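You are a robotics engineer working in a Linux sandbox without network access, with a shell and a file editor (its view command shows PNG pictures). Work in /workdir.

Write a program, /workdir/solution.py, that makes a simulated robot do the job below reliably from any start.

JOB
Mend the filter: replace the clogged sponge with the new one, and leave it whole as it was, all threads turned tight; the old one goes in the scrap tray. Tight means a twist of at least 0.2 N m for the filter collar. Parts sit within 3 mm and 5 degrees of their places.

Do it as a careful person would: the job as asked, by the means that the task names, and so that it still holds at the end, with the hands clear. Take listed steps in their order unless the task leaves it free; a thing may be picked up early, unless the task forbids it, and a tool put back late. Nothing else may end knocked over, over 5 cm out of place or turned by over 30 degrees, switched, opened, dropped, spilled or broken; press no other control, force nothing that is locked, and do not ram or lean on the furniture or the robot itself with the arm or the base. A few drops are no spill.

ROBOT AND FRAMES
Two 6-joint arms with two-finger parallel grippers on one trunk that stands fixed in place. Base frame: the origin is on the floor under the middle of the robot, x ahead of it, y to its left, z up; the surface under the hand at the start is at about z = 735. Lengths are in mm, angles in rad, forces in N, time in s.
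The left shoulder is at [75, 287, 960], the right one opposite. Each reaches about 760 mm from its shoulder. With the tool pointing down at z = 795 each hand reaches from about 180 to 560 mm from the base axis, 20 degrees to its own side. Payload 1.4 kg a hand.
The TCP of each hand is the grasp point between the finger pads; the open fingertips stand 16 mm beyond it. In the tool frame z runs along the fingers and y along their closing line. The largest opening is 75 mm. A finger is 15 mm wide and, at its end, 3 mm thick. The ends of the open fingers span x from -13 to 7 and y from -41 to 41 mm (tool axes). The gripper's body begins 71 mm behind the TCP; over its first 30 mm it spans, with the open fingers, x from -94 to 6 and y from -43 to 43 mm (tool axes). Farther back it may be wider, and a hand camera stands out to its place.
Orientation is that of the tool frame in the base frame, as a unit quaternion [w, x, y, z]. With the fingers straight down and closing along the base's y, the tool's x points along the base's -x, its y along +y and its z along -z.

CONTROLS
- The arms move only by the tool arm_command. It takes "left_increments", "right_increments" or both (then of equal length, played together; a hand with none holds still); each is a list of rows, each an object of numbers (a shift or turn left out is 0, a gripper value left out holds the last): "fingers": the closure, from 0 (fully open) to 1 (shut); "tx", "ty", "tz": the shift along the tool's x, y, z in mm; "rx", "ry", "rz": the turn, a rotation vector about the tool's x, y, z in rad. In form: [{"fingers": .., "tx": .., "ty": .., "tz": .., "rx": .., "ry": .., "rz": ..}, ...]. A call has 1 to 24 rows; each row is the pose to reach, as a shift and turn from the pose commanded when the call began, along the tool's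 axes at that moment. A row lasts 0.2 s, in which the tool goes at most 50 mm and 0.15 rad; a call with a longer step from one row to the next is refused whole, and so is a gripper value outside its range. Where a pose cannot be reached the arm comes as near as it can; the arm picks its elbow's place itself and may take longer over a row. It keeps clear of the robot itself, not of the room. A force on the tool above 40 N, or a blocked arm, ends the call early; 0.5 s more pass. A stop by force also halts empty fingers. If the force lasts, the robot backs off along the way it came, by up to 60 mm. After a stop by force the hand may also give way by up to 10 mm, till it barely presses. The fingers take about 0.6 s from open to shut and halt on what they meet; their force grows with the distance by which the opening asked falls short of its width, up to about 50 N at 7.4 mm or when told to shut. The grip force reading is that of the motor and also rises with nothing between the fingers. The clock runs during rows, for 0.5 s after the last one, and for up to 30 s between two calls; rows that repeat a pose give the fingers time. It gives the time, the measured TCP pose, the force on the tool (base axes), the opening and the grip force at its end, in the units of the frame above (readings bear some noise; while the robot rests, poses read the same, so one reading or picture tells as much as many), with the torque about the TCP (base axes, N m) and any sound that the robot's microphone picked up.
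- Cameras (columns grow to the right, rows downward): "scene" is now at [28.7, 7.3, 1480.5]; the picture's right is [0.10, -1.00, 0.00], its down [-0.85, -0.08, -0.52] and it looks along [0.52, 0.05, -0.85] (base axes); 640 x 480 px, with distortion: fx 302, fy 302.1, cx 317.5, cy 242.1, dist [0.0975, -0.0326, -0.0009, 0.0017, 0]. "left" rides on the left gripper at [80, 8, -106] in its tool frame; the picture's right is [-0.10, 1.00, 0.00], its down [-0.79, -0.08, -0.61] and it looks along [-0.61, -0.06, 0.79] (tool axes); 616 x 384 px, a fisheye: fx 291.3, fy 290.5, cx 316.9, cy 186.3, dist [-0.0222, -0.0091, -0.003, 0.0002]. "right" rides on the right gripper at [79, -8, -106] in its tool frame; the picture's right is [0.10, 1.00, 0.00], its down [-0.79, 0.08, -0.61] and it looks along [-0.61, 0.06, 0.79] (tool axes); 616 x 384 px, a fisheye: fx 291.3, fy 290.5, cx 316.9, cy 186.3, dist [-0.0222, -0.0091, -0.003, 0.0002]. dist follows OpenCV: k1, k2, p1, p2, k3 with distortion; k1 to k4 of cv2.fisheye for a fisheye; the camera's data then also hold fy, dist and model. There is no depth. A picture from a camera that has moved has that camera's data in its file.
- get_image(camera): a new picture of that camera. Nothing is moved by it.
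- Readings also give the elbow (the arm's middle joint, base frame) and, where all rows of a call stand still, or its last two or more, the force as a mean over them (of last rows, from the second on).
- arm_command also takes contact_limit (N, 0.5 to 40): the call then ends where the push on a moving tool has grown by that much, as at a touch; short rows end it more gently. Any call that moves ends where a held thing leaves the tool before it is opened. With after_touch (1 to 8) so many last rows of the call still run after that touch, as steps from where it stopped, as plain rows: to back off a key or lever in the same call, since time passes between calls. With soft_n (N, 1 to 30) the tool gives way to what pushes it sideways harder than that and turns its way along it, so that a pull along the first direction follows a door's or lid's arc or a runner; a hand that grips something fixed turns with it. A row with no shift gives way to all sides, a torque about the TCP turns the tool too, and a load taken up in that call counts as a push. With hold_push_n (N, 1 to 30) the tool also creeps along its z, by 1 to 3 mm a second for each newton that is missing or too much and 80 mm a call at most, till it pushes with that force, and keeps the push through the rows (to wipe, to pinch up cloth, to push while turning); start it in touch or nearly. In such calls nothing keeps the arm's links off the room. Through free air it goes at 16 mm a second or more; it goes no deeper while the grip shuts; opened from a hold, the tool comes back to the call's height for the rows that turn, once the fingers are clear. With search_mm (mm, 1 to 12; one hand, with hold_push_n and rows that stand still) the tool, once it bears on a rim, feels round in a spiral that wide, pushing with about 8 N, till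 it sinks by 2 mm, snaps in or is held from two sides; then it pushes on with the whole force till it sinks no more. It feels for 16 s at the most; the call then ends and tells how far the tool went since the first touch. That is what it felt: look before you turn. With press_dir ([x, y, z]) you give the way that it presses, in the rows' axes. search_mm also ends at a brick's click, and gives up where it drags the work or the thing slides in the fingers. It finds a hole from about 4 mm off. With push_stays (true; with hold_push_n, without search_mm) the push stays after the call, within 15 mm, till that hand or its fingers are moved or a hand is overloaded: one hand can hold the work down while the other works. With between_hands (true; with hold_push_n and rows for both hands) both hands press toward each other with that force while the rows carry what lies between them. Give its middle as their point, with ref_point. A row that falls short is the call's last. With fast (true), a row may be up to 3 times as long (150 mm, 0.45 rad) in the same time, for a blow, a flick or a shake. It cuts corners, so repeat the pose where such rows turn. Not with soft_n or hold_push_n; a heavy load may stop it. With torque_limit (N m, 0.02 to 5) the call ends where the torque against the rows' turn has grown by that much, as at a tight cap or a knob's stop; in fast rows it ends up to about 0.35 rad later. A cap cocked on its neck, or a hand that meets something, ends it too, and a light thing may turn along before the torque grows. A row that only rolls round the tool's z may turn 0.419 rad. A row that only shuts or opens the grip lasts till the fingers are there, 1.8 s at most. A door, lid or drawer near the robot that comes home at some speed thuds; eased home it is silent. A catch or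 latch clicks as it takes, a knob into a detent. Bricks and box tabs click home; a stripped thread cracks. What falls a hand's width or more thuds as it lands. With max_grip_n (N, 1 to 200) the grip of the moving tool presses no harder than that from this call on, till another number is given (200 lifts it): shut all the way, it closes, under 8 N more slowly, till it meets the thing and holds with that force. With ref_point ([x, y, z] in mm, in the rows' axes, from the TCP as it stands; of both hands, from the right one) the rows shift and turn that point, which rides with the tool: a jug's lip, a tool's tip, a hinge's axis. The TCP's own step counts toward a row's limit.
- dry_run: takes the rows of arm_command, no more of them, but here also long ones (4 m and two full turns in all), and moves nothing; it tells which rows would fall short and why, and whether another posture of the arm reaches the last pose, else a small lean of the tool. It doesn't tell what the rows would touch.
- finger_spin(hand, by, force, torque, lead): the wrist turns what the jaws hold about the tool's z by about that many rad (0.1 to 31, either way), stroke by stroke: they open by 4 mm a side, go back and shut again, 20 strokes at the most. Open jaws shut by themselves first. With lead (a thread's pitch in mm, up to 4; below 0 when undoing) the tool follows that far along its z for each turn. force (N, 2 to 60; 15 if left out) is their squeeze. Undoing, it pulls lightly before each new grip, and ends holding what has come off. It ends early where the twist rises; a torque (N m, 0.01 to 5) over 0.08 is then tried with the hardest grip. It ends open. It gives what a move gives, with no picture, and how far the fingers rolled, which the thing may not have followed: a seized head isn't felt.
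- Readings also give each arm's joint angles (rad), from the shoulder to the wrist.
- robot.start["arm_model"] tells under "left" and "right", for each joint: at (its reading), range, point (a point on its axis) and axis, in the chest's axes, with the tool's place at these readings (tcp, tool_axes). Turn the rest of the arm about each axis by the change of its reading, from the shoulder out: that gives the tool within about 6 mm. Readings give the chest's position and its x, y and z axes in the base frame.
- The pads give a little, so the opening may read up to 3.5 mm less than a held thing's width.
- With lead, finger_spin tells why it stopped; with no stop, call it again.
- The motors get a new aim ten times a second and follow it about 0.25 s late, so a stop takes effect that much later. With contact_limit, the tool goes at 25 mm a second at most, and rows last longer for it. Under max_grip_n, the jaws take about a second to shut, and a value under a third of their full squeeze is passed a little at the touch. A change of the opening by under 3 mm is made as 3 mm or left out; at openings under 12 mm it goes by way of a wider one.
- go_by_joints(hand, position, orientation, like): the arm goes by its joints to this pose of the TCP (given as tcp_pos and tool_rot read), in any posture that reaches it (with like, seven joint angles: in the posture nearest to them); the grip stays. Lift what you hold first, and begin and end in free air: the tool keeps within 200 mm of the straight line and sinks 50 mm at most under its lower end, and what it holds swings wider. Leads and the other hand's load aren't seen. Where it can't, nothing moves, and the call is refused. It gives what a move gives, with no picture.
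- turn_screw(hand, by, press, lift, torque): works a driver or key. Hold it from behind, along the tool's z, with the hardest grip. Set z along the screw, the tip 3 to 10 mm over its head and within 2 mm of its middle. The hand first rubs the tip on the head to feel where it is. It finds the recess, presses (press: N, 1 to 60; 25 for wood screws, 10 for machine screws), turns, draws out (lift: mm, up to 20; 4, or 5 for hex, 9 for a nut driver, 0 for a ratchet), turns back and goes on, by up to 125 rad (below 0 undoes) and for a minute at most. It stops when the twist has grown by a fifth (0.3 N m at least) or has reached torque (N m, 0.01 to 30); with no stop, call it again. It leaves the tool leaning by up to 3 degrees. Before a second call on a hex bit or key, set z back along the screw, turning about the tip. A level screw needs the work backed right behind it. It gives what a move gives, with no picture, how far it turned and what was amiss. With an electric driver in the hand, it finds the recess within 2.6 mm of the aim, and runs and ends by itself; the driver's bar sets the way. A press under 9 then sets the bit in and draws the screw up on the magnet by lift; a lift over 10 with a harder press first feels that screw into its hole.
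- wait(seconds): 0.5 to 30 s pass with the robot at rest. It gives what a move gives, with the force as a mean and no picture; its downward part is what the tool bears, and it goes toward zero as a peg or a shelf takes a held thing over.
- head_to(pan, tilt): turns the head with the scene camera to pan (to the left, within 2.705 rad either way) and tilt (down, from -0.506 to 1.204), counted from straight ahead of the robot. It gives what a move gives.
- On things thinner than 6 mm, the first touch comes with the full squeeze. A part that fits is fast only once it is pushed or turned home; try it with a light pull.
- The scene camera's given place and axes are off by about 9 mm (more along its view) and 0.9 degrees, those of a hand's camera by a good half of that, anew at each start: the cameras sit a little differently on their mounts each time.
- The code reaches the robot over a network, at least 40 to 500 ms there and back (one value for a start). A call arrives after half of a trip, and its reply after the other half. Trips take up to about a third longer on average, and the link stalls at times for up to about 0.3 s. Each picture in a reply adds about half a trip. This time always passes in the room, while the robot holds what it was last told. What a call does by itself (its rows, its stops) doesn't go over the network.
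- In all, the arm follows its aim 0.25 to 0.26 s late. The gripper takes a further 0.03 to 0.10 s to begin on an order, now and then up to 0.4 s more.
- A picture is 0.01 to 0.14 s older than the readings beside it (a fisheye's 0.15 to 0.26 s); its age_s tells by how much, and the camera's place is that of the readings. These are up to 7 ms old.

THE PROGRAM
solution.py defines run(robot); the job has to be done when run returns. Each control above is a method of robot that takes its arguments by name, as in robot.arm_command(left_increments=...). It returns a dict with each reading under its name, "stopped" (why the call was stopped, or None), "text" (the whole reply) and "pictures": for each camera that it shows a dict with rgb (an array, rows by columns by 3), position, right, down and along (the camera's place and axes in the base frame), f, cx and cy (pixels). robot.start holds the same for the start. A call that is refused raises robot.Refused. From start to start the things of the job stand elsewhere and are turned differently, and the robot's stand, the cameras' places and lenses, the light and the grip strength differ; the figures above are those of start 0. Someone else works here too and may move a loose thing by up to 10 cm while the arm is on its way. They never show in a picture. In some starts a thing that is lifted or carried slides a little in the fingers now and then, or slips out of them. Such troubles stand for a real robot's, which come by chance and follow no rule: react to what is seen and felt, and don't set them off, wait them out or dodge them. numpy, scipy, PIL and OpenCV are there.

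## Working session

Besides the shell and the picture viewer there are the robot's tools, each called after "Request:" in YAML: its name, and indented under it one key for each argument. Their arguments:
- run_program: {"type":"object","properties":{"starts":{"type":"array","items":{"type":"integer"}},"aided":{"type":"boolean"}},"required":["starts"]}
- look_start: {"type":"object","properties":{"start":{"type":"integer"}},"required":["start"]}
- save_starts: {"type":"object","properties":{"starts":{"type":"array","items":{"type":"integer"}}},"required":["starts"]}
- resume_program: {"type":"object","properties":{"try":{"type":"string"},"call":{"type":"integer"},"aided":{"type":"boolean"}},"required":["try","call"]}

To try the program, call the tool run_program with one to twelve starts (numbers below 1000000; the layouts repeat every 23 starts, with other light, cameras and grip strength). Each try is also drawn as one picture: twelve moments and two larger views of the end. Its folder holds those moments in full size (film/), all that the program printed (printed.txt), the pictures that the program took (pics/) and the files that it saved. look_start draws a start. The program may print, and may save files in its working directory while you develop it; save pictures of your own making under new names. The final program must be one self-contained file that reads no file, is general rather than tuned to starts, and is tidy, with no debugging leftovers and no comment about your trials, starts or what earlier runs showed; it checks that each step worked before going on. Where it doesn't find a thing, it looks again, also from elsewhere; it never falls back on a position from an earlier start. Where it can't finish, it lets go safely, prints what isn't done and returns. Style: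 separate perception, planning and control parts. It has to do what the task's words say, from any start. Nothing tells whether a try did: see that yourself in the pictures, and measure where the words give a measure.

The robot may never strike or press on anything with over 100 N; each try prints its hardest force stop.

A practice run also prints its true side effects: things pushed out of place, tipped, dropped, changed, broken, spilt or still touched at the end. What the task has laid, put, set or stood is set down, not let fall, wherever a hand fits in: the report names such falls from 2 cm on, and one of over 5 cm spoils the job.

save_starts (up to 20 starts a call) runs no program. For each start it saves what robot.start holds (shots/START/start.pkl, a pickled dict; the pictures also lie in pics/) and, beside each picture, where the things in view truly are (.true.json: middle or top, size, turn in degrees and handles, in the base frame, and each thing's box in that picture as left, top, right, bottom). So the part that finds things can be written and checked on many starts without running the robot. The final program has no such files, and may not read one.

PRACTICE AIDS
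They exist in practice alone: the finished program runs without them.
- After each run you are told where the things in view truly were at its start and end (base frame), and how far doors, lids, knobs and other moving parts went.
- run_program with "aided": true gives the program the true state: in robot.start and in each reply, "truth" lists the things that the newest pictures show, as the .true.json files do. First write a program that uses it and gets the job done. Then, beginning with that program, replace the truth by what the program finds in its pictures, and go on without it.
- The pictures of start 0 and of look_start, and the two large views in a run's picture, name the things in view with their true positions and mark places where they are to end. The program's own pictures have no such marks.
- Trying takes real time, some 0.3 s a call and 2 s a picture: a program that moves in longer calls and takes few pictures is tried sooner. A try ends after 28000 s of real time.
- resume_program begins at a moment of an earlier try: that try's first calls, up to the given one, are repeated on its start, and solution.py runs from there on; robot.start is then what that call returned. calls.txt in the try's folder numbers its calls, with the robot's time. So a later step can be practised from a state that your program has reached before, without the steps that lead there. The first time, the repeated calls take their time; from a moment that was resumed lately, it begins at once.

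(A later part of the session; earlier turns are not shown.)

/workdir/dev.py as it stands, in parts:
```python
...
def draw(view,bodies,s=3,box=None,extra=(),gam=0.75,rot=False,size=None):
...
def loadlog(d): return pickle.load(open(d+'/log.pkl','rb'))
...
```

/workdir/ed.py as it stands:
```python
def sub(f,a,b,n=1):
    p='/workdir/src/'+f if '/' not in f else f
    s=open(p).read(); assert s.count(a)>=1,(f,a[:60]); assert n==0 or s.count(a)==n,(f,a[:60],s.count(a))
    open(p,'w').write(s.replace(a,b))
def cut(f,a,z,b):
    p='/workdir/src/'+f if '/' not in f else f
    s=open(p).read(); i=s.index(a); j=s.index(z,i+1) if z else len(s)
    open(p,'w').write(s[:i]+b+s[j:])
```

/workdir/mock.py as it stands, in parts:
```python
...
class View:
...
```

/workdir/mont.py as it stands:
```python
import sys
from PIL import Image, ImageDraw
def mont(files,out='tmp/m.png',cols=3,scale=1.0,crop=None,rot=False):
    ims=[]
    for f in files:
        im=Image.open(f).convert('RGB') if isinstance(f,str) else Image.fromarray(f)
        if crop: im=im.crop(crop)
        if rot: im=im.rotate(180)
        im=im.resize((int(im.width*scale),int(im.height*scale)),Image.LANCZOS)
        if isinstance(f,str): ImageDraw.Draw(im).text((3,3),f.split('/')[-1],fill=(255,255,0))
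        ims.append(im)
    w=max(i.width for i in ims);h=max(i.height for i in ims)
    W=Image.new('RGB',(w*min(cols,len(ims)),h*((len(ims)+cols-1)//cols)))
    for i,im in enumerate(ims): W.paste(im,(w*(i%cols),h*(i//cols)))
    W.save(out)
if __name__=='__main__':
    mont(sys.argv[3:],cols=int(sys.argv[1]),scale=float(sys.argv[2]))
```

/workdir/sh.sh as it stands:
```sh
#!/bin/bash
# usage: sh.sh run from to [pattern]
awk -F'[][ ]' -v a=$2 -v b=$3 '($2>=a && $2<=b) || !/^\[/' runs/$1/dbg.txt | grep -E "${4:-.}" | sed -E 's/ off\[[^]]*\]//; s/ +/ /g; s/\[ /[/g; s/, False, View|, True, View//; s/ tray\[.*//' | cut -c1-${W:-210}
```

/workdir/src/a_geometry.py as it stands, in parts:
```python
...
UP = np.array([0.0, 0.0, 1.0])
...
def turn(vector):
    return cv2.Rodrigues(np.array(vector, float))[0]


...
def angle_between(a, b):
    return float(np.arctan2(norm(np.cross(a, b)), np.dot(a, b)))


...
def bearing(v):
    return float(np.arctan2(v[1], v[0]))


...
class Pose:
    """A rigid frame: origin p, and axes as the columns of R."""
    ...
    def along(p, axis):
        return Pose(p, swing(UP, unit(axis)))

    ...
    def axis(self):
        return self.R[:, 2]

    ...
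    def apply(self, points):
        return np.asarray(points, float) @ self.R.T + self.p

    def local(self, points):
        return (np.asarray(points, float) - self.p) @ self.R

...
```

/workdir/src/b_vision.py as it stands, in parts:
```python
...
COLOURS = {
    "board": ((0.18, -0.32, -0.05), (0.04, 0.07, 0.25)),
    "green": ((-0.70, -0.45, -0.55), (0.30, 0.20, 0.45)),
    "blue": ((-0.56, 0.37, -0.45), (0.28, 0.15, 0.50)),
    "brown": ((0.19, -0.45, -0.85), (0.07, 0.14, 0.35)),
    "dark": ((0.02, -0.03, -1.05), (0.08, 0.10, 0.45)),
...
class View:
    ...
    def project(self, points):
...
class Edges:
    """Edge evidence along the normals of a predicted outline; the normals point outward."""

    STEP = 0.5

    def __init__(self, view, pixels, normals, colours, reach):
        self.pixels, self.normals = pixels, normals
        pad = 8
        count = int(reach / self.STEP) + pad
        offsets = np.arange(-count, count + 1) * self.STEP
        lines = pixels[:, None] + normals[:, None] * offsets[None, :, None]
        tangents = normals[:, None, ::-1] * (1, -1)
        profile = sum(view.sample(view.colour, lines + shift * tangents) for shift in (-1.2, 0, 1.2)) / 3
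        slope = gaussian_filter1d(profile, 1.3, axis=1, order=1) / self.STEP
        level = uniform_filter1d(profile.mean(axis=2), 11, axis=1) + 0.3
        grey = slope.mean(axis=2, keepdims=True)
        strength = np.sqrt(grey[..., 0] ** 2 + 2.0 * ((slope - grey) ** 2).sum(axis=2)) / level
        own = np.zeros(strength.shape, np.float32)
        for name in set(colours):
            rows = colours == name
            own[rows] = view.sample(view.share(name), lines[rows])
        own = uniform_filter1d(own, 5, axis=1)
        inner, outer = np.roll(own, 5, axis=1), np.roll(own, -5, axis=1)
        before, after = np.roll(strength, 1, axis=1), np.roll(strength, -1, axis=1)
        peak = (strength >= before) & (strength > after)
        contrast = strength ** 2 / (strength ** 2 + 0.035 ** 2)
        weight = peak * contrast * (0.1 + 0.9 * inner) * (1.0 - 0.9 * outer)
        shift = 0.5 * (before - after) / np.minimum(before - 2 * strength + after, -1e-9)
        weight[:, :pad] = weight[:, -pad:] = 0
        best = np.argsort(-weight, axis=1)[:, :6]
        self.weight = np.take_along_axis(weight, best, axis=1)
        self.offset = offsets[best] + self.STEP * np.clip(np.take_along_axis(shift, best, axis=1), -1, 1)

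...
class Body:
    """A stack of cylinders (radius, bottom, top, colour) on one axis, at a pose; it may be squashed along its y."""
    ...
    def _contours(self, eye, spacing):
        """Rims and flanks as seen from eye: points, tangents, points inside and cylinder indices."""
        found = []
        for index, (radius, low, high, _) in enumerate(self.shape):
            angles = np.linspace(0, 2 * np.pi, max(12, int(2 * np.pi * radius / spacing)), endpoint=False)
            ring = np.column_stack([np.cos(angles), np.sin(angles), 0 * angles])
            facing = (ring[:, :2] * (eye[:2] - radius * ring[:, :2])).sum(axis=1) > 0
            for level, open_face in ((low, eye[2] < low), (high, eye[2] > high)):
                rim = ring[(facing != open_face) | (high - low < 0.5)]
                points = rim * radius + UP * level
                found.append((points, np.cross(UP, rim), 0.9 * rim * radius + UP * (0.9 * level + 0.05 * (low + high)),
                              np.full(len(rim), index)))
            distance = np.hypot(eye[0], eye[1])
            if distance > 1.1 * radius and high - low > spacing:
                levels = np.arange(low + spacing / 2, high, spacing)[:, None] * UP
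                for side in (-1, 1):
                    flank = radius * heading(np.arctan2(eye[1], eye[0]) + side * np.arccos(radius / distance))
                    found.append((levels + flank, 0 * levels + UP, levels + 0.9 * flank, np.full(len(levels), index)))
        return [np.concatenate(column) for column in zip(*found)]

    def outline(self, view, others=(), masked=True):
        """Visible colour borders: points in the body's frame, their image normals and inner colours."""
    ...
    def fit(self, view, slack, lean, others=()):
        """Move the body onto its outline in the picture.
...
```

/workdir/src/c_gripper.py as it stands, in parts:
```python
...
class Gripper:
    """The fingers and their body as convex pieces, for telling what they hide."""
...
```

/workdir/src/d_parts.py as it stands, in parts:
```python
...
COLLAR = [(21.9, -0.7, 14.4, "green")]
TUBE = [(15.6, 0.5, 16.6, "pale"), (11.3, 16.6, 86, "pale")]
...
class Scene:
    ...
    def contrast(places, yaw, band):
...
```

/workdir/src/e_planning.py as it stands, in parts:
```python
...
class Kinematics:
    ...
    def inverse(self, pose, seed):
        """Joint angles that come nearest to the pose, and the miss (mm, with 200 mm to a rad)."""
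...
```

```bash
cd /workdir; cat > v1.py <<'EOF'
import sys,types
from dev import *
m=types.ModuleType('sol'); sys.modules['sol']=m
for k,v in list(globals().items()):
    if isinstance(v,type): setattr(m,k,v)
def loadvis(run):
    L=loadlog('runs/'+run); V=pickle.load(open(f'runs/{run}/vis.pkl','rb'))
    return L,V
def mkview(run,L,v):
    n,k,o=L[v['i']]; c=k['camera']; p=dict(o['pictures'][c]); p['rgb']=np.array(Image.open(f'runs/{run}/im_{v["i"]:03d}.jpg'))
    last={}
    for j in range(v['i']+1): last.update(L[j][2])
    return View(p,v['pose'],Gripper(v['tool'],last[c+'_grip_width']) if v['tool'] is not None else None)
if __name__=='__main__':
    out=[]
    for spec in sys.argv[1:]:
        run,idx=spec.split(':'); idx=list(map(int,idx.split(',')))
        L,V=loadvis(run)
        for v in V:
            if v['name']=='find_held' and v['i'] in idx:
                view=mkview(run,L,v); (part,pose,op),_=pickle.loads(v['args']); b=pickle.loads(v['out']) or pickle.loads(v['last'])
                a=Body(part.shape,pose); a.scale=b.scale
                pa=view.project(a.pose.apply(a.outline(view)[0]))
                out.append(draw(view,[b],extra=[pa],size=460))
    mont(out,cols=3)
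EOF
./py v1.py 021_start66:225,227,230 021_start60:305,307,310; W=250 ./sh.sh 021_start60 298 334
```

```text
[298 657s] = sight(right, lift tube, 6.00) ok Body([256.6 12.4 744.8]/[-2.8 -5.9] m0.54 q0.60) -> [253.5 7.8 744.3] sh[-18.7 17.8] tube[269,-18,786]y-53t0
[301 664s] = settle([251.6 4.9 816.3]/[5.5 8.7], 1.50) err [-0.1 -1.2 -2.1] 0.005
[302 664s] = sight(right, lift tube, 6.00) ok Body([255.5 12.5 745.1]/[-3.1 -5.9] m0.58 q0.62) -> [252.2 7.5 744.6] sh[-18.7 17.8] tube[269,-18,786]y-53t0
[303 666s] = clasp(right, lift tube) r [250.7 2.9 814.1] F[0.2 1.4 0.4] T[-9 3 0] w19.8 g52.7
[305 669s] held lift tube w 19.8 q0.73 [-2.8 0.2 -1.8]/[1.2 0.3] rel[-157.8 99.1 100.6] true[-172. 79. 98.] tube[273,-14,842]y-53t1
[305 669s] thread_on(right, [414.5 -87.8 851.7]/[0. 0.], 122, 112)
[307 673s] = sight(right, filter, 24.00) ok Body([426.6 -80.1 745. ]/[-0.5 -0.2] m0.82 q0.79) -> [414.5 -87.8 744.8] sh[-29.1 11.6] foot[445,-93,805]y169t0
[307 673s] held lift tube w 19.8 q0.60 [-7.1 -0.6 1.7]/[7.8 1.9] rel[-4.6 -6.9 201.1] true[-8. -11. 199.] tube[437,-104,943]y-80t2
[310 681s] = settle([408.6 -91.4 939.2]/[15.1 9. ], 0.80) err [0.1 -0. -1.1] 0.003
[311 681s] = sight(right, filter, 6.00) ok Body([416.5 -88.1 745.6]/[-0.3 -0.2] m0.90 q0.83) -> [415.2 -89.3 745.2] sh[-29.1 11.6] foot[445,-93,805]y169t0
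[311 681s] held lift tube w 19.8 q0.55 [-2.5 -1.4 2.7]/[2.9 3. ] rel[-1.5 0.5 168. ] true[-5. -2. 165.] tube[440,-95,909]y-79t8
[314 688s] = settle([408.6 -93.3 936.7]/[17.4 10.4], 0.80) err [0.6 0.9 2. ] 0.008
[315 688s] = sight(right, filter, 6.00) ok Body([416. -89. 745.2]/[-0.3 -0.2] m0.89 q0.81) -> [414.5 -90.2 744.9] sh[-29.1 11.6] foot[445,-93,805]y169t0
[315 688s] held lift tube w 19.8 q0.67 [4.5 -0.2 -4.8]/[-5.1 1.3] rel[0.4 1. 172.1] true[-2. -1. 166.] tube[443,-94,910]y-80t12
[318 696s] = settle([409.4 -93.3 942. ]/[13.3 7.9], 0.80) err [1.7 0.7 -2.8] 0.003
[319 696s] = sight(right, filter, 6.00) ok Body([414.1 -90.4 744.8]/[-0.1 0.1] m0.90 q0.82) -> [413.8 -90.4 744.6] sh[-29.1 11.6] foot[445,-93,805]y169t0
[319 696s] held lift tube w 19.8 q0.56 [-1.4 -0.3 1.7]/[2.9 1.2] rel[2.2 0.8 167.3] true[-1. -2. 167.] tube[444,-95,911]y-80t6
[321 699s] held lift tube w 19.8 q0.63 [0.1 -0.3 -0.3]/[0.4 1.6] rel[0.8 0.4 167.7] true[-4. -3. 165.] tube[441,-96,909]y-79t10
[321 699s] = load_height(right) 124.4 r [407.3 -94.4 937.2] F[0.7 -0.2 5.1] T[-11 18 -5] w19.8 g53.7 foot[445,-93,805]y169t0 tube[441,-96,909]y-79t10
[323 704s] held lift tube w 19.8 q0.64 [0.5 -0.3 -0.6]/[-0.5 1.6] rel[-0.1 1.9 167.5] true[-4. -4. 165.] tube[441,-97,909]y-79t10
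[323 704s] = load_height(right) 123.9 r [406. -93.3 937.2] F[0.6 -0.7 3. ] T[-8 4 2] w19.8 g53.3 foot[445,-93,805]y169t0 tube[441,-97,909]y-79t10
[325 710s] held lift tube w 19.8 q0.62 [-0.8 -0.5 0.8]/[1.3 1.9] rel[0.7 2.3 167.2] true[-3. -3. 165.] tube[442,-96,909]y-79t10
[325 710s] = load_height(right) 125.0 r [407. -92.8 937.6] F[2.2 0.6 3.6] T[-5 4 -1] w19.8 g53.1 foot[445,-93,805]y169t0 tube[442,-96,909]y-79t10
[325 710s] = thread_on r [407. -92.8 937.6] F[2.2 0.6 3.6] T[-5 4 -1] w19.8 g53.1 foot[445,-93,805]y169t0 new[445,-94,809]y152t0 collar[445,-93,842]y-129t0 tube[442,-96,909]y-79t10 clogged[424,72,773]y-86t0
[325 710s] = load_height(right) 125.0 r [407. -92.8 937.6] F[2.2 0.6 3.6] T[-5 4 -1] w19.8 g53.1 foot[445,-93,805]y169t0 tube[442,-96,909]y-79t10
[326 712s] = bear(list, [-0. -0. -8.]) r [406.3 -93. 935.9] F[3.5 1.9 13.8] T[-18 21 -1] w19.8 g53.0 foot[445,-93,805]y169t0 collar[445,-93,842]y-129t0 tube[442,-96,909]y-79t10
[327 713s] = bear(list, [-0. -0. -14.]) r [405.8 -93.2 934.4] F[1.7 0. 18.2] T[-18 18 -3] w19.8 g53.1 foot[445,-93,805]y169t0 collar[445,-93,842]y-129t0 tube[442,-96,909]y-79t10
[328 714s] = bear(list, [-0. -0. -20.]) r [405.2 -93.4 932.8] F[-1. -0.4 21.5] T[-13 11 -4] w19.8 g52.6 foot[445,-93,805]y169t0 collar[445,-93,842]y-129t0 tube[442,-96,909]y-79t10
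[329 716s] = bear(list, [-0. -0. -26.]) r [403.3 -94.3 926.3] F[-0.5 -1.6 26. ] T[-11 9 -6] w19.8 g53.4 foot[445,-93,805]y169t0 collar[445,-93,842]y-129t0 tube[442,-96,909]y-79t10
[330 717s] = bear(list, [-0. -0. -32.]) r [402.8 -95.3 924.9] F[1.2 -0.6 32.5] T[-15 13 -3] w19.8 g52.9 foot[445,-93,805]y169t0 collar[445,-93,842]y-129t0 tube[442,-96,909]y-79t10
[332 719s] held lift tube w 19.8 q0.63 [0.6 -0.3 -0.7]/[-0.5 1.7] rel[0.5 2.2 167.4] true[-3. -3. 165.] tube[442,-96,909]y-79t10
[332 719s] lifts_foot(right, lift tube, [-9.2 0. 68.7]/[18.9 0. ])
[334 721s] = lifts_foot False r [409.5 -91.7 949.7] F[-0.3 0.8 -0.4] T[2 -3 -7] w19.8 g53.3 foot[445,-93,805]y169t0 new[445,-94,809]y152t0 collar[445,-93,842]y-129t0 tube[445,-95,921]y-79t11 clogged[424,72,773]y-86t0
[334 721s] TROUBLE in fit_tube : the lift tube doesn't hold
[334 721s] recover()
```

View /workdir/tmp/m.png

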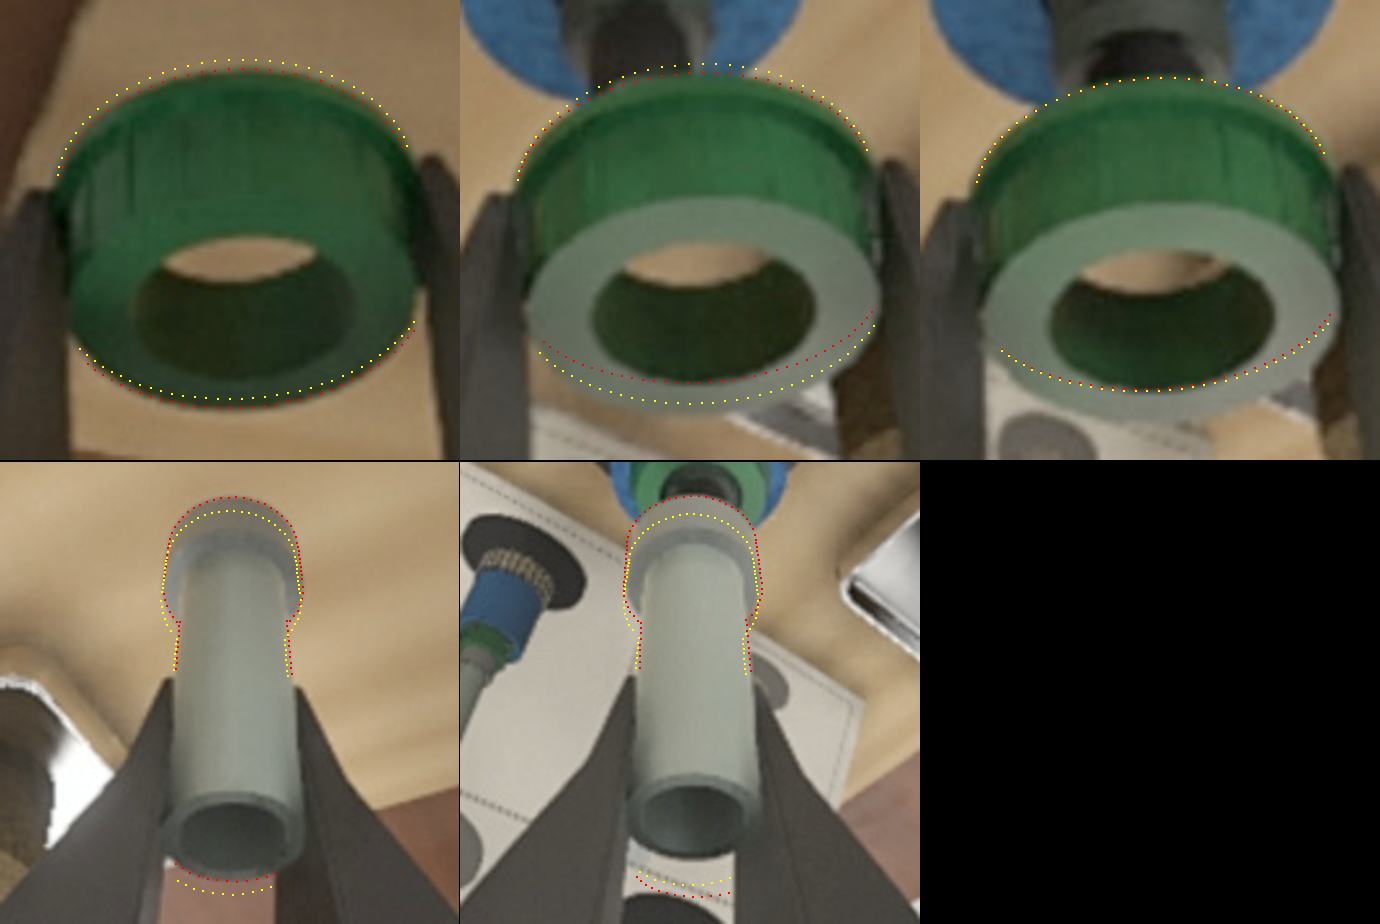

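```bash
cd /workdir; cat an10.py; ./py an10.py 'runs/0[12]*' 2>&1 | tail -40; ls runs/*/vis.pkl | tr '\n' ' '; ./py - <<'EOF'
import pickle
L=pickle.load(open('/workdir/runs/021_start66/log.pkl','rb'))
print(L[230][2]['truth'])
EOF
```

```text
import glob,pickle,numpy as np,sys
for d in sorted(glob.glob(sys.argv[1])):
    try: L=pickle.load(open(d+'/log.pkl','rb'))
    except Exception as e: continue
    last={};ev=[];t=0
    for i,(n,k,o) in enumerate(L):
        t=o.get('time',t)
        for th in o.get('truth',[]):
            if 'centre' not in th or th['name'] not in ('new sponge','scrap tray','filter foot','airlift scrap'): continue
            c=np.array(th['centre'])
            if th['name'] in last and np.linalg.norm((c-last[th['name']])[:2])>25 and abs(c[2]-last[th['name']][2])<4: ev.append((i,round(t),th['name'],(c-last[th['name']]).round().tolist()))
            last[th['name']]=c
    print(d[5:],round(t),ev[:4]) if ev else print(d[5:],round(t),end=' | ')
010_start0 92 | 011_start0 110 | 012_start0 40 | 013_start0 53 | 014_start0 352 | 015_start0 219 [(69, 122, 'filter foot', [30.0, 27.0, 0.0]), (94, 160, 'filter foot', [-5.0, -28.0, 0.0])]
016_start0 13 | 016_start1 13 | 016_start10 9 | 016_start11 13 | 016_start2 10 | 016_start3 12 | 016_start4 10 | 016_start5 11 | 016_start6 10 | 016_start7 13 | 016_start8 11 | 016_start9 13 | 017_start13 36 | 017_start14 30 | 017_start15 29 | 017_start17 33 | 017_start18 35 | 017_start20 32 | 017_start21 32 | 017_start22 33 | 018_start0 520 | 018_start2 598 [(182, 412, 'filter foot', [38.0, 71.0, 0.0])]
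018_start3 613 | 018_start4 644 | 019_start0 508 | 019_start1 12 | 019_start11 370 | 019_start18 601 [(139, 340, 'filter foot', [25.0, 85.0, 0.0]), (139, 340, 'scrap tray', [13.0, 27.0, 0.0])]
019_start2 489 [(52, 107, 'filter foot', [-16.0, 25.0, 0.0])]
019_start6 446 | 020_start0 477 | 021_start46 762 | 021_start47 105 | 021_start48 771 | 021_start51 398 | 021_start52 109 | 021_start53 873 | 021_start57 976 [(469, 924, 'filter foot', [2.0, -28.0, -3.0]), (469, 924, 'new sponge', [2.0, -27.0, -3.0]), (486, 970, 'filter foot', [-8.0, 108.0, 0.0]), (486, 970, 'new sponge', [-8.0, 107.0, 2.0])]
021_start60 828 | 021_start64 810 | 021_start66 527 | runs/019_start0/vis.pkl runs/019_start1/vis.pkl runs/019_start11/vis.pkl runs/019_start18/vis.pkl runs/019_start2/vis.pkl runs/019_start6/vis.pkl runs/020_start0/vis.pkl runs/021_start46/vis.pkl runs/021_start47/vis.pkl runs/021_start48/vis.pkl runs/021_start51/vis.pkl runs/021_start52/vis.pkl runs/021_start53/vis.pkl runs/021_start57/vis.pkl runs/021_start60/vis.pkl runs/021_start64/vis.pkl runs/021_start66/vis.pkl [{'name': 'filter foot', 'centre': [407.0, 9.0, 805.0], 'size': [110.0, 110.0, 122.0], 'yaw': -51.0, 'tilt': 0, 'foot_top_z': [744.0, 866.0]}, {'name': 'new sponge', 'centre': [407.0, 8.0, 809.0], 'size': [58.0, 58.0, 50.0], 'yaw': -68.0, 'tilt': 0, 'foot_top_z': [784.0, 834.0]}, {'name': 'filter collar', 'centre': [407.0, 9.0, 882.0], 'size': [46.0, 46.0, 16.0], 'yaw': 121.0, 'tilt': 7, 'foot_top_z': [870.0, 893.0]}, {'name': 'lift tube', 'centre': [347.0, 169.0, 786.0], 'size': [31.0, 31.0, 85.0], 'yaw': -10.0, 'tilt': 0, 'foot_top_z': [744.0, 829.0]}, {'name': 'clogged sponge', 'centre': [511.0, 225.0, 773.0], 'size': [58.0, 58.0, 50.0], 'yaw': -23.0, 'tilt': 0, 'foot_top_z': [748.0, 798.0]}, {'name': 'airlift scrap',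 'top': [504.0, 223.0, 748.0], 'size': [114.0, 114.0], 'yaw': -90.0}, {'name': 'filter work board', 'centre': [553.0, 43.0, 739.0], 'size': [550.0, 620.0, 9.0], 'yaw': -90.0, 'tilt': 0, 'foot_top_z': [735.0, 744.0]}, {'name': 'scrap tray', 'centre': [504.0, 223.0, 755.0], 'size': [120.0, 120.0, 22.0], 'yaw': -90.0, 'tilt': 0, 'foot_top_z': [744.0, 766.0]}, {'name': 'filter leaflet', 'centre': [712.0, 42.0, 877.0], 'size': [420.0, 193.0, 265.0], 'yaw': -90.0, 'tilt': 0, 'foot_top_z': [744.0, 1009.0]}]
```

```bash
cd /workdir; cat > held_data.py <<'EOF'
from v1 import *
import os
def records():
    out=[]
    for f in sorted(glob.glob('runs/*/vis.pkl')):
        run=f.split('/')[1]
        if run<'019': continue
        L,V=loadvis(run)
        for v in V:
            if v['name']!='find_held': continue
            (part,pose,op),_=pickle.loads(v['args'])
            n,k,o=L[v['i']]; c=k['camera']
            out.append(dict(run=run,i=v['i'],name=part.name,pic=dict(o['pictures'][c]),cam=v['pose'],tool=v['tool'],prior=pose,op=op,truth={t['name']:t for t in v['truth'] or []},out=pickle.loads(v['out'])))
    return out
def rview(r):
    p=dict(r['pic']); p['rgb']=np.array(Image.open(f'runs/{r["run"]}/im_{r["i"]:03d}.jpg'))
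    return View(p,r['cam'],Gripper(r['tool'],r['op']))
if __name__=='__main__':
    R=records(); print(len(R))
    import collections; print(collections.Counter(r['name'] for r in R))
    for name in ('collar','lift tube'):
        S=[r for r in R if r['name']==name]
        seen=collections.Counter(); pick=[]
        for r in S:
            seen[r['run']]+=1
            if seen[r['run']] in (1,4,6): pick.append(r)
        ims=[]
        for r in pick[:30]:
            v=rview(r); sh=COLLAR if name=='collar' else TUBE
            ims.append(draw(v,[r['out'] or Body(sh,r['prior'])],size=230))
        mont(ims,out=f'tmp/{name[0]}.png',cols=6)
EOF
./py held_data.py
```

```text
294
Counter({'lift tube': 99, 'collar': 86, 'new sponge': 85, 'clogged sponge': 24})
```

View /workdir/tmp/c.png

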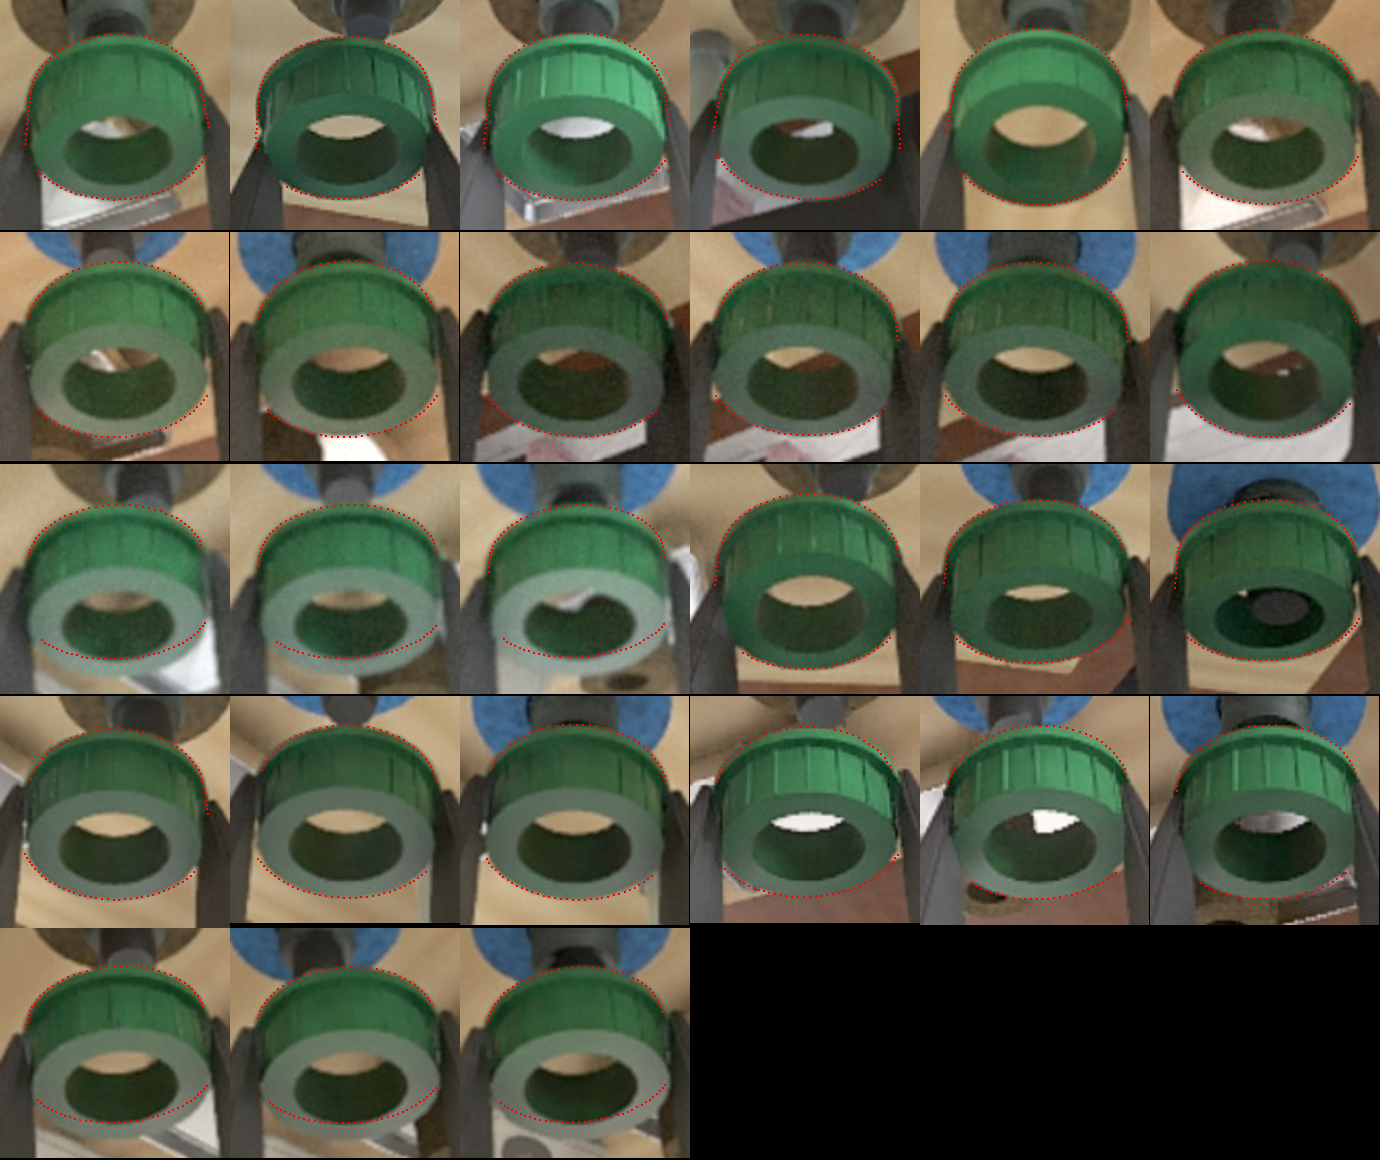

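View /workdir/tmp/l.png

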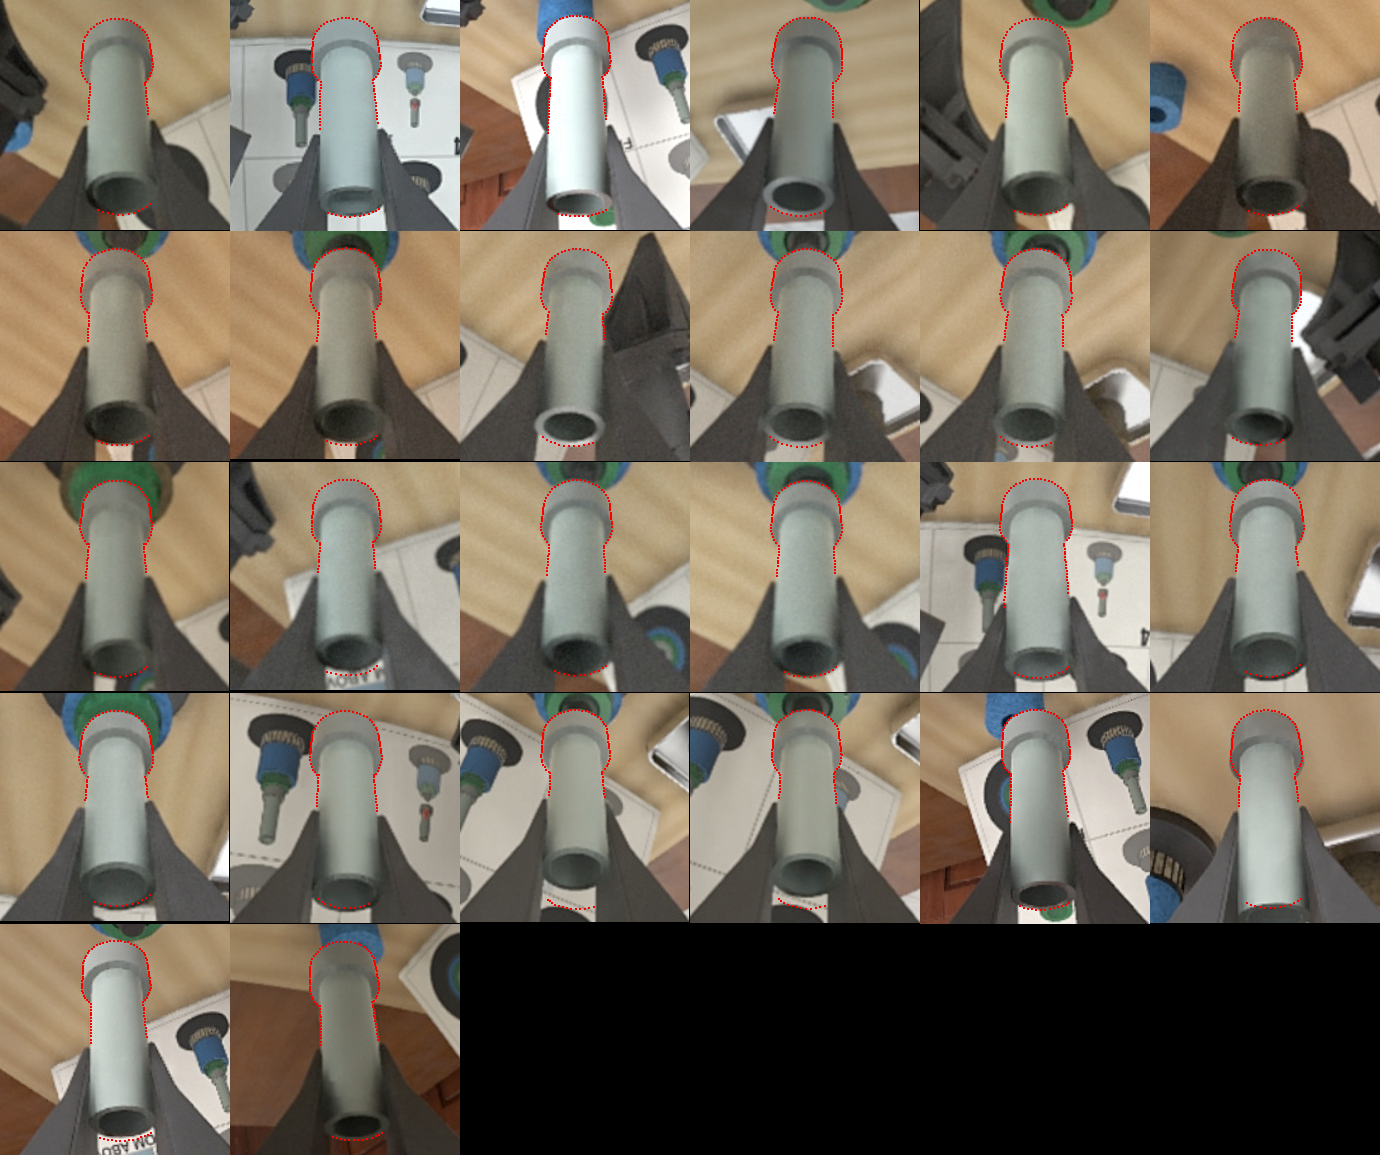

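```bash
cd /workdir; cp -r src old/src_1228b; ./py - <<'EOF'
from ed import *
sub('b_vision.py','''        for name in set(colours):
            rows = colours == name
            own[rows]''','''        for name in set(colours) & set(COLOURS):
            rows = colours == name
            own[rows]''')
sub('b_vision.py','''        before, after = np.roll(strength''','''        inner[~np.isin(colours, list(COLOURS))] = 0.6
        before, after = np.roll(strength''')
sub('b_vision.py','''    """Edge evidence along the normals of a predicted outline; the normals point outward."""''','''    """Edge evidence along the outward normals of a predicted outline.

    An edge counts for more if it has the expected colour inside; one of no known colour counts by its contrast.
    """''')
sub('b_vision.py','''                rim = ring[(facing != open_face) | (high - low < 0.5)]
''','''                rim = ring[facing != open_face] if high - low > 0.5 else ring[int(level == low)::2]
''')
EOF
cat > cal_held.py <<'EOF'
from held_data import *
from scipy.optimize import minimize
R=records()
name=sys.argv[1]
S=[r for r in R if r['name']==name and r['out'] and r['out'].quality>0.7][::2][:24]
V=[rview(r) for r in S]
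def shape(x):
    if name=='collar':
        rf,zf,rt,zt,rb=x
        return [(rf,0,zf,'green'),(rt,zf,zt,'green'),(rt+0.05,zt,zt+.1,'face'),(rb,zt+.1,zt+.2,'bore')]
    rs,zs,rt,zt,rb=x
    return [(rs,0,zs,'pale'),(rt,zs,zt,'pale'),(rt+0.05,zt,zt+.1,'face'),(rb,zt+.1,zt+.2,'bore')]
def ev(x,show=False):
    B=[Body(shape(x),r['out'].pose).fit(v,2.0,0.05) for r,v in zip(S,V)]
    if show:
        mont([draw(v,[b],size=230) for v,b in zip(V,B)],cols=6)
        print(np.array([np.r_[(r['out'].pose.inverse()*b.pose).p,np.degrees((r['out'].pose.inverse()*b.pose).axis[:2]),b.quality] for r,b in zip(S,B)]))
    return np.mean([b.quality for b in B])
x=np.array([23,3,21.5,16,13.5] if name=='collar' else [15.5,16,11,85,8.5],float)
best=ev(x); print(best)
for step in (0.8,0.4,0.2):
    for i in range(5):
        for s in (step,-step):
            while True:
                y=x.copy(); y[i]+=s; e=ev(y)
                if e>best+1e-4: best,x=e,y
                else: break
    print(x,best,flush=True)
ev(x,True); import shutil; shutil.copy('tmp/m.png',f'tmp/{name[0]}.png')
EOF
(./py cal_held.py collar > tmp/c.txt 2>&1 &  ./py cal_held.py 'lift tube' > tmp/l.txt 2>&1; wait); cat tmp/c.txt tmp/l.txt
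```

```text
0.7128954540202003
[24.6  3.8 20.7 16.8 13.5] 0.7756039718698723
[23.4  4.2 20.7 17.2 13.5] 0.8008822647186369
[23.4  4.4 20.9 17.4 13.5] 0.8014674394827589
[[ 3.93 -0.28 -4.51  2.29  0.24  0.76]
 [ 5.95 -0.35 -6.12 -0.4  -0.53  0.82]
 [ 4.22 -0.42 -4.72  1.45 -1.46  0.81]
 [ 6.33  0.26 -6.11 -0.4  -0.44  0.8 ]
 [ 4.19 -0.34 -5.35  0.21 -0.66  0.79]
 [ 4.19 -0.17 -4.71  1.44 -0.19  0.78]
 [ 3.9  -0.08 -4.68  2.4  -0.56  0.83]
 [ 4.11 -0.09 -4.9   2.52 -0.6   0.82]
 [ 3.74  0.02 -4.67  2.56 -0.77  0.79]
 [ 4.57  0.13 -5.11  1.66  0.02  0.82]
 [ 5.06  0.12 -5.46  0.74  0.05  0.83]
 [ 4.79  0.13 -5.31  1.53  0.37  0.81]
 [ 5.18  0.15 -5.61  1.06 -0.05  0.8 ]
 [ 4.95 -0.06 -5.53  1.46  0.63  0.78]
 [ 3.99  0.07 -4.99  1.75  0.05  0.82]
 [ 5.88 -0.32 -5.81 -0.04 -0.19  0.74]
 [ 5.71 -0.41 -6.3  -0.5   0.16  0.81]
 [ 5.11 -0.26 -5.07  1.16 -0.38  0.8 ]
 [ 5.66 -0.29 -5.29  0.86 -0.34  0.81]
 [ 5.7  -0.28 -5.28  0.96 -0.55  0.8 ]
 [ 6.27 -0.46 -5.61  0.27 -0.1   0.8 ]
 [ 6.29 -0.51 -5.45  0.39 -0.11  0.77]
 [ 4.35  0.07 -5.02  1.87  0.    0.82]
 [ 5.    0.33 -5.47  0.99  0.18  0.83]]
0.7647638035804728
[15.5 16.  11.  85.8  8.5] 0.7662459342270219
[15.5 16.  11.  86.2  8.5] 0.7676826831435605
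[15.5 16.4 11.2 86.   8.7] 0.770608932598564
[[ 0.29 -0.04 -0.25 -0.01  0.14  0.75]
 [ 0.09  0.01 -0.09  0.37 -0.01  0.77]
 [ 0.3   0.02 -0.37  0.08  0.06  0.78]
 [ 0.13 -0.14 -0.17  0.29  0.26  0.75]
 [ 0.12 -0.04 -0.07  0.13  0.05  0.78]
 [-0.   -0.09  0.36 -0.39  0.45  0.75]
 [ 1.35 -0.25 -1.52 -2.94  0.62  0.75]
 [ 0.18 -0.14  0.3  -1.46  0.51  0.77]
 [ 1.09 -0.25 -1.02 -2.86  0.69  0.74]
 [ 0.21  0.13 -0.22  0.24 -0.18  0.75]
 [ 0.16  0.03  0.18 -0.82 -0.09  0.79]
 [ 0.09  0.03  0.41 -1.06 -0.16  0.79]
 [-0.11 -0.    0.82 -1.26 -0.13  0.81]
 [ 0.33 -0.07 -0.37  0.17  0.25  0.8 ]
 [ 0.23 -0.15 -0.07 -0.15  0.3   0.7 ]
 [-0.01 -0.02  0.21 -0.1   0.06  0.73]
 [ 0.01 -0.12  0.21 -0.15  0.28  0.74]
 [ 0.05 -0.04  0.13 -0.2   0.19  0.73]
 [-0.03 -0.09  0.16  0.22  0.2   0.74]
 [-0.72  0.01  1.65  0.76  0.26  0.8 ]
 [-0.66 -0.03  1.43  0.9   0.24  0.82]
 [-0.6   0.02  1.14  1.49 -0.02  0.83]
 [-0.46  0.02  0.65  1.59 -0.11  0.82]
 [-0.5   0.    0.8   1.39 -0.04  0.81]]
```

```bash
cd /workdir; cat > cal2.py <<'EOF'
from held_data import *
R=records(); F={}
for run in set(r['run'] for r in R):
    L,V=loadvis(run)
    for v in V:
        if v['name']=='find_body':
            b=pickle.loads(v['out'])
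            if b and b.shape[0][0]>50 and b.quality>0.7: F[run,v['i']]=v['pose'].inverse()*b.pose
TN={'collar':'filter collar','lift tube':'lift tube'}
def run(name,shape,mid):
    rows=[]
    for r in R:
        if r['name']!=name or (r['run'],r['i']) not in F or TN[name] not in r['truth']: continue
        v=rview(r); b=Body(shape,r['prior']).fit(v,2.5,0.06).fit(v,2.5,0.06)
        if b.quality<0.68: continue
        f=r['cam']*F[r['run'],r['i']]
        T=r['truth']; true=np.array(T[TN[name]]['centre'])-T['filter foot']['centre']+(0,0,61)
        fr=Pose.along(f.p,f.axis); rel=fr.local(b.pose.apply(UP*mid))
        yaw=bearing(-r['tool'].R[:,0]); e=turn(UP*-yaw)@(rel-true)
        rows.append([*e,np.degrees(angle_between(f.axis,b.pose.axis)),T[TN[name]]['tilt'],b.quality,true[2]])
    A=np.array(rows); print(name,len(A),'mean',A.mean(0),'sd',A.std(0), 'tilt err',np.mean(np.abs(A[:,3]-A[:,4])))
    return A
def collar(s): 
    rf,zf,rt,zt,rb=np.array([23.4,4.4,20.9,17.4,13.5])*s
    return [(rf,0,zf,'green'),(rt,zf,zt,'green'),(rt+0.05,zt,zt+.1,'face'),(rb,zt+.1,zt+.2,'bore')]
def tube(s):
    rs,zs,rt,zt,rb=np.array([15.5,16.4,11.2,86,8.7])*s
    return [(rs,0,zs,'pale'),(rt,zs,zt,'pale'),(rt+0.05,zt,zt+.1,'face'),(rb,zt+.1,zt+.2,'bore')]
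if __name__=='__main__':
    run('collar',COLLAR,8)
    for s in (0.94,0.97,1.0): A=run('collar',collar(s),8)
    run('lift tube',TUBE,42.5)
    for s in (0.98,1.0): A=run('lift tube',tube(s),42.5)
    print(A)
EOF
./py cal2.py
```

```text
collar 21 mean [ -0.42   0.62   0.97   1.34   0.81   0.8  141.71] sd [ 1.27  0.83  0.63  0.82  0.79  0.03 11.13] tilt err 0.9080933333884421
collar 31 mean [ -1.09   0.5    1.61   2.62   2.52   0.81 142.87] sd [ 0.96  0.71  0.32  2.43  2.82  0.02 10.88] tilt err 0.4844277963339747
collar 31 mean [  2.44   0.41  -1.54   2.62   2.52   0.81 142.87] sd [ 1.09  0.78  0.37  2.45  2.82  0.02 10.88] tilt err 0.46167988947872296
collar 31 mean [  5.94   0.33  -4.66   2.62   2.52   0.81 142.87] sd [ 1.28  0.88  0.49  2.46  2.82  0.01 10.88] tilt err 0.4653234820536852
lift tube 21 mean [  2.41   0.58  -2.49   1.77   1.48   0.77 174.05] sd [ 2.26  1.06  1.01  1.26  1.01  0.03 15.73] tilt err 1.4206369480259464
lift tube 24 mean [ -0.24   0.81   1.26   1.41   1.96   0.77 174.67] sd [ 1.75  0.89  0.46  1.62  1.81  0.04 15.63] tilt err 0.7797007456235238
lift tube 23 mean [  1.74   0.73  -1.83   1.15   1.7    0.78 174.83] sd [ 1.75  0.97  0.51  1.11  1.33  0.04 15.95] tilt err 0.7729605969827873
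[[  3.31   1.15  -2.12   1.23   1.     0.76 197.  ]
 [  2.71   0.52  -1.76   0.96   0.     0.75 169.  ]
 [  2.1    0.62  -2.24   3.02   4.     0.75 170.  ]
 [  2.55   0.67  -1.96   1.19   2.     0.77 174.  ]
 [  2.69   1.62  -1.87   0.61   0.     0.79 194.  ]
 [  2.28   2.28  -1.03   1.33   1.     0.8  169.  ]
 [  2.94   2.07  -2.14   0.54   1.     0.79 174.  ]
 [  2.34   1.67  -1.92   0.89   2.     0.81 172.  ]
 [  2.66  -0.77  -2.79   0.74   1.     0.73 197.  ]
 [  2.58  -0.68  -2.03   1.39   1.     0.74 171.  ]
 [  2.18  -0.74  -2.52   1.15   1.     0.73 172.  ]
 [  2.95  -1.16  -2.23   0.8    2.     0.74 172.  ]
 [  2.34  -0.29  -2.21   1.9    2.     0.8  201.  ]
 [  2.21  -0.17  -1.14   0.11   1.     0.82 171.  ]
 [ -5.26   0.31  -1.99   0.4    4.     0.81 151.  ]
 [  1.54   0.94  -2.09   0.45   1.     0.82 151.  ]
 [ -1.26   1.54  -2.03   0.47   2.     0.81 151.  ]
 [  1.54   0.83  -2.16   0.46   1.     0.83 151.  ]
 [  2.16   1.71  -1.05   1.22   2.     0.72 199.  ]
 [  1.83   0.8   -1.68   5.54   6.     0.71 167.  ]
 [  1.47   0.59  -1.1    0.39   1.     0.79 202.  ]
 [  1.07   1.86  -0.89   0.57   1.     0.81 175.  ]
 [  0.99   1.4   -1.15   1.22   2.     0.81 171.  ]]
```

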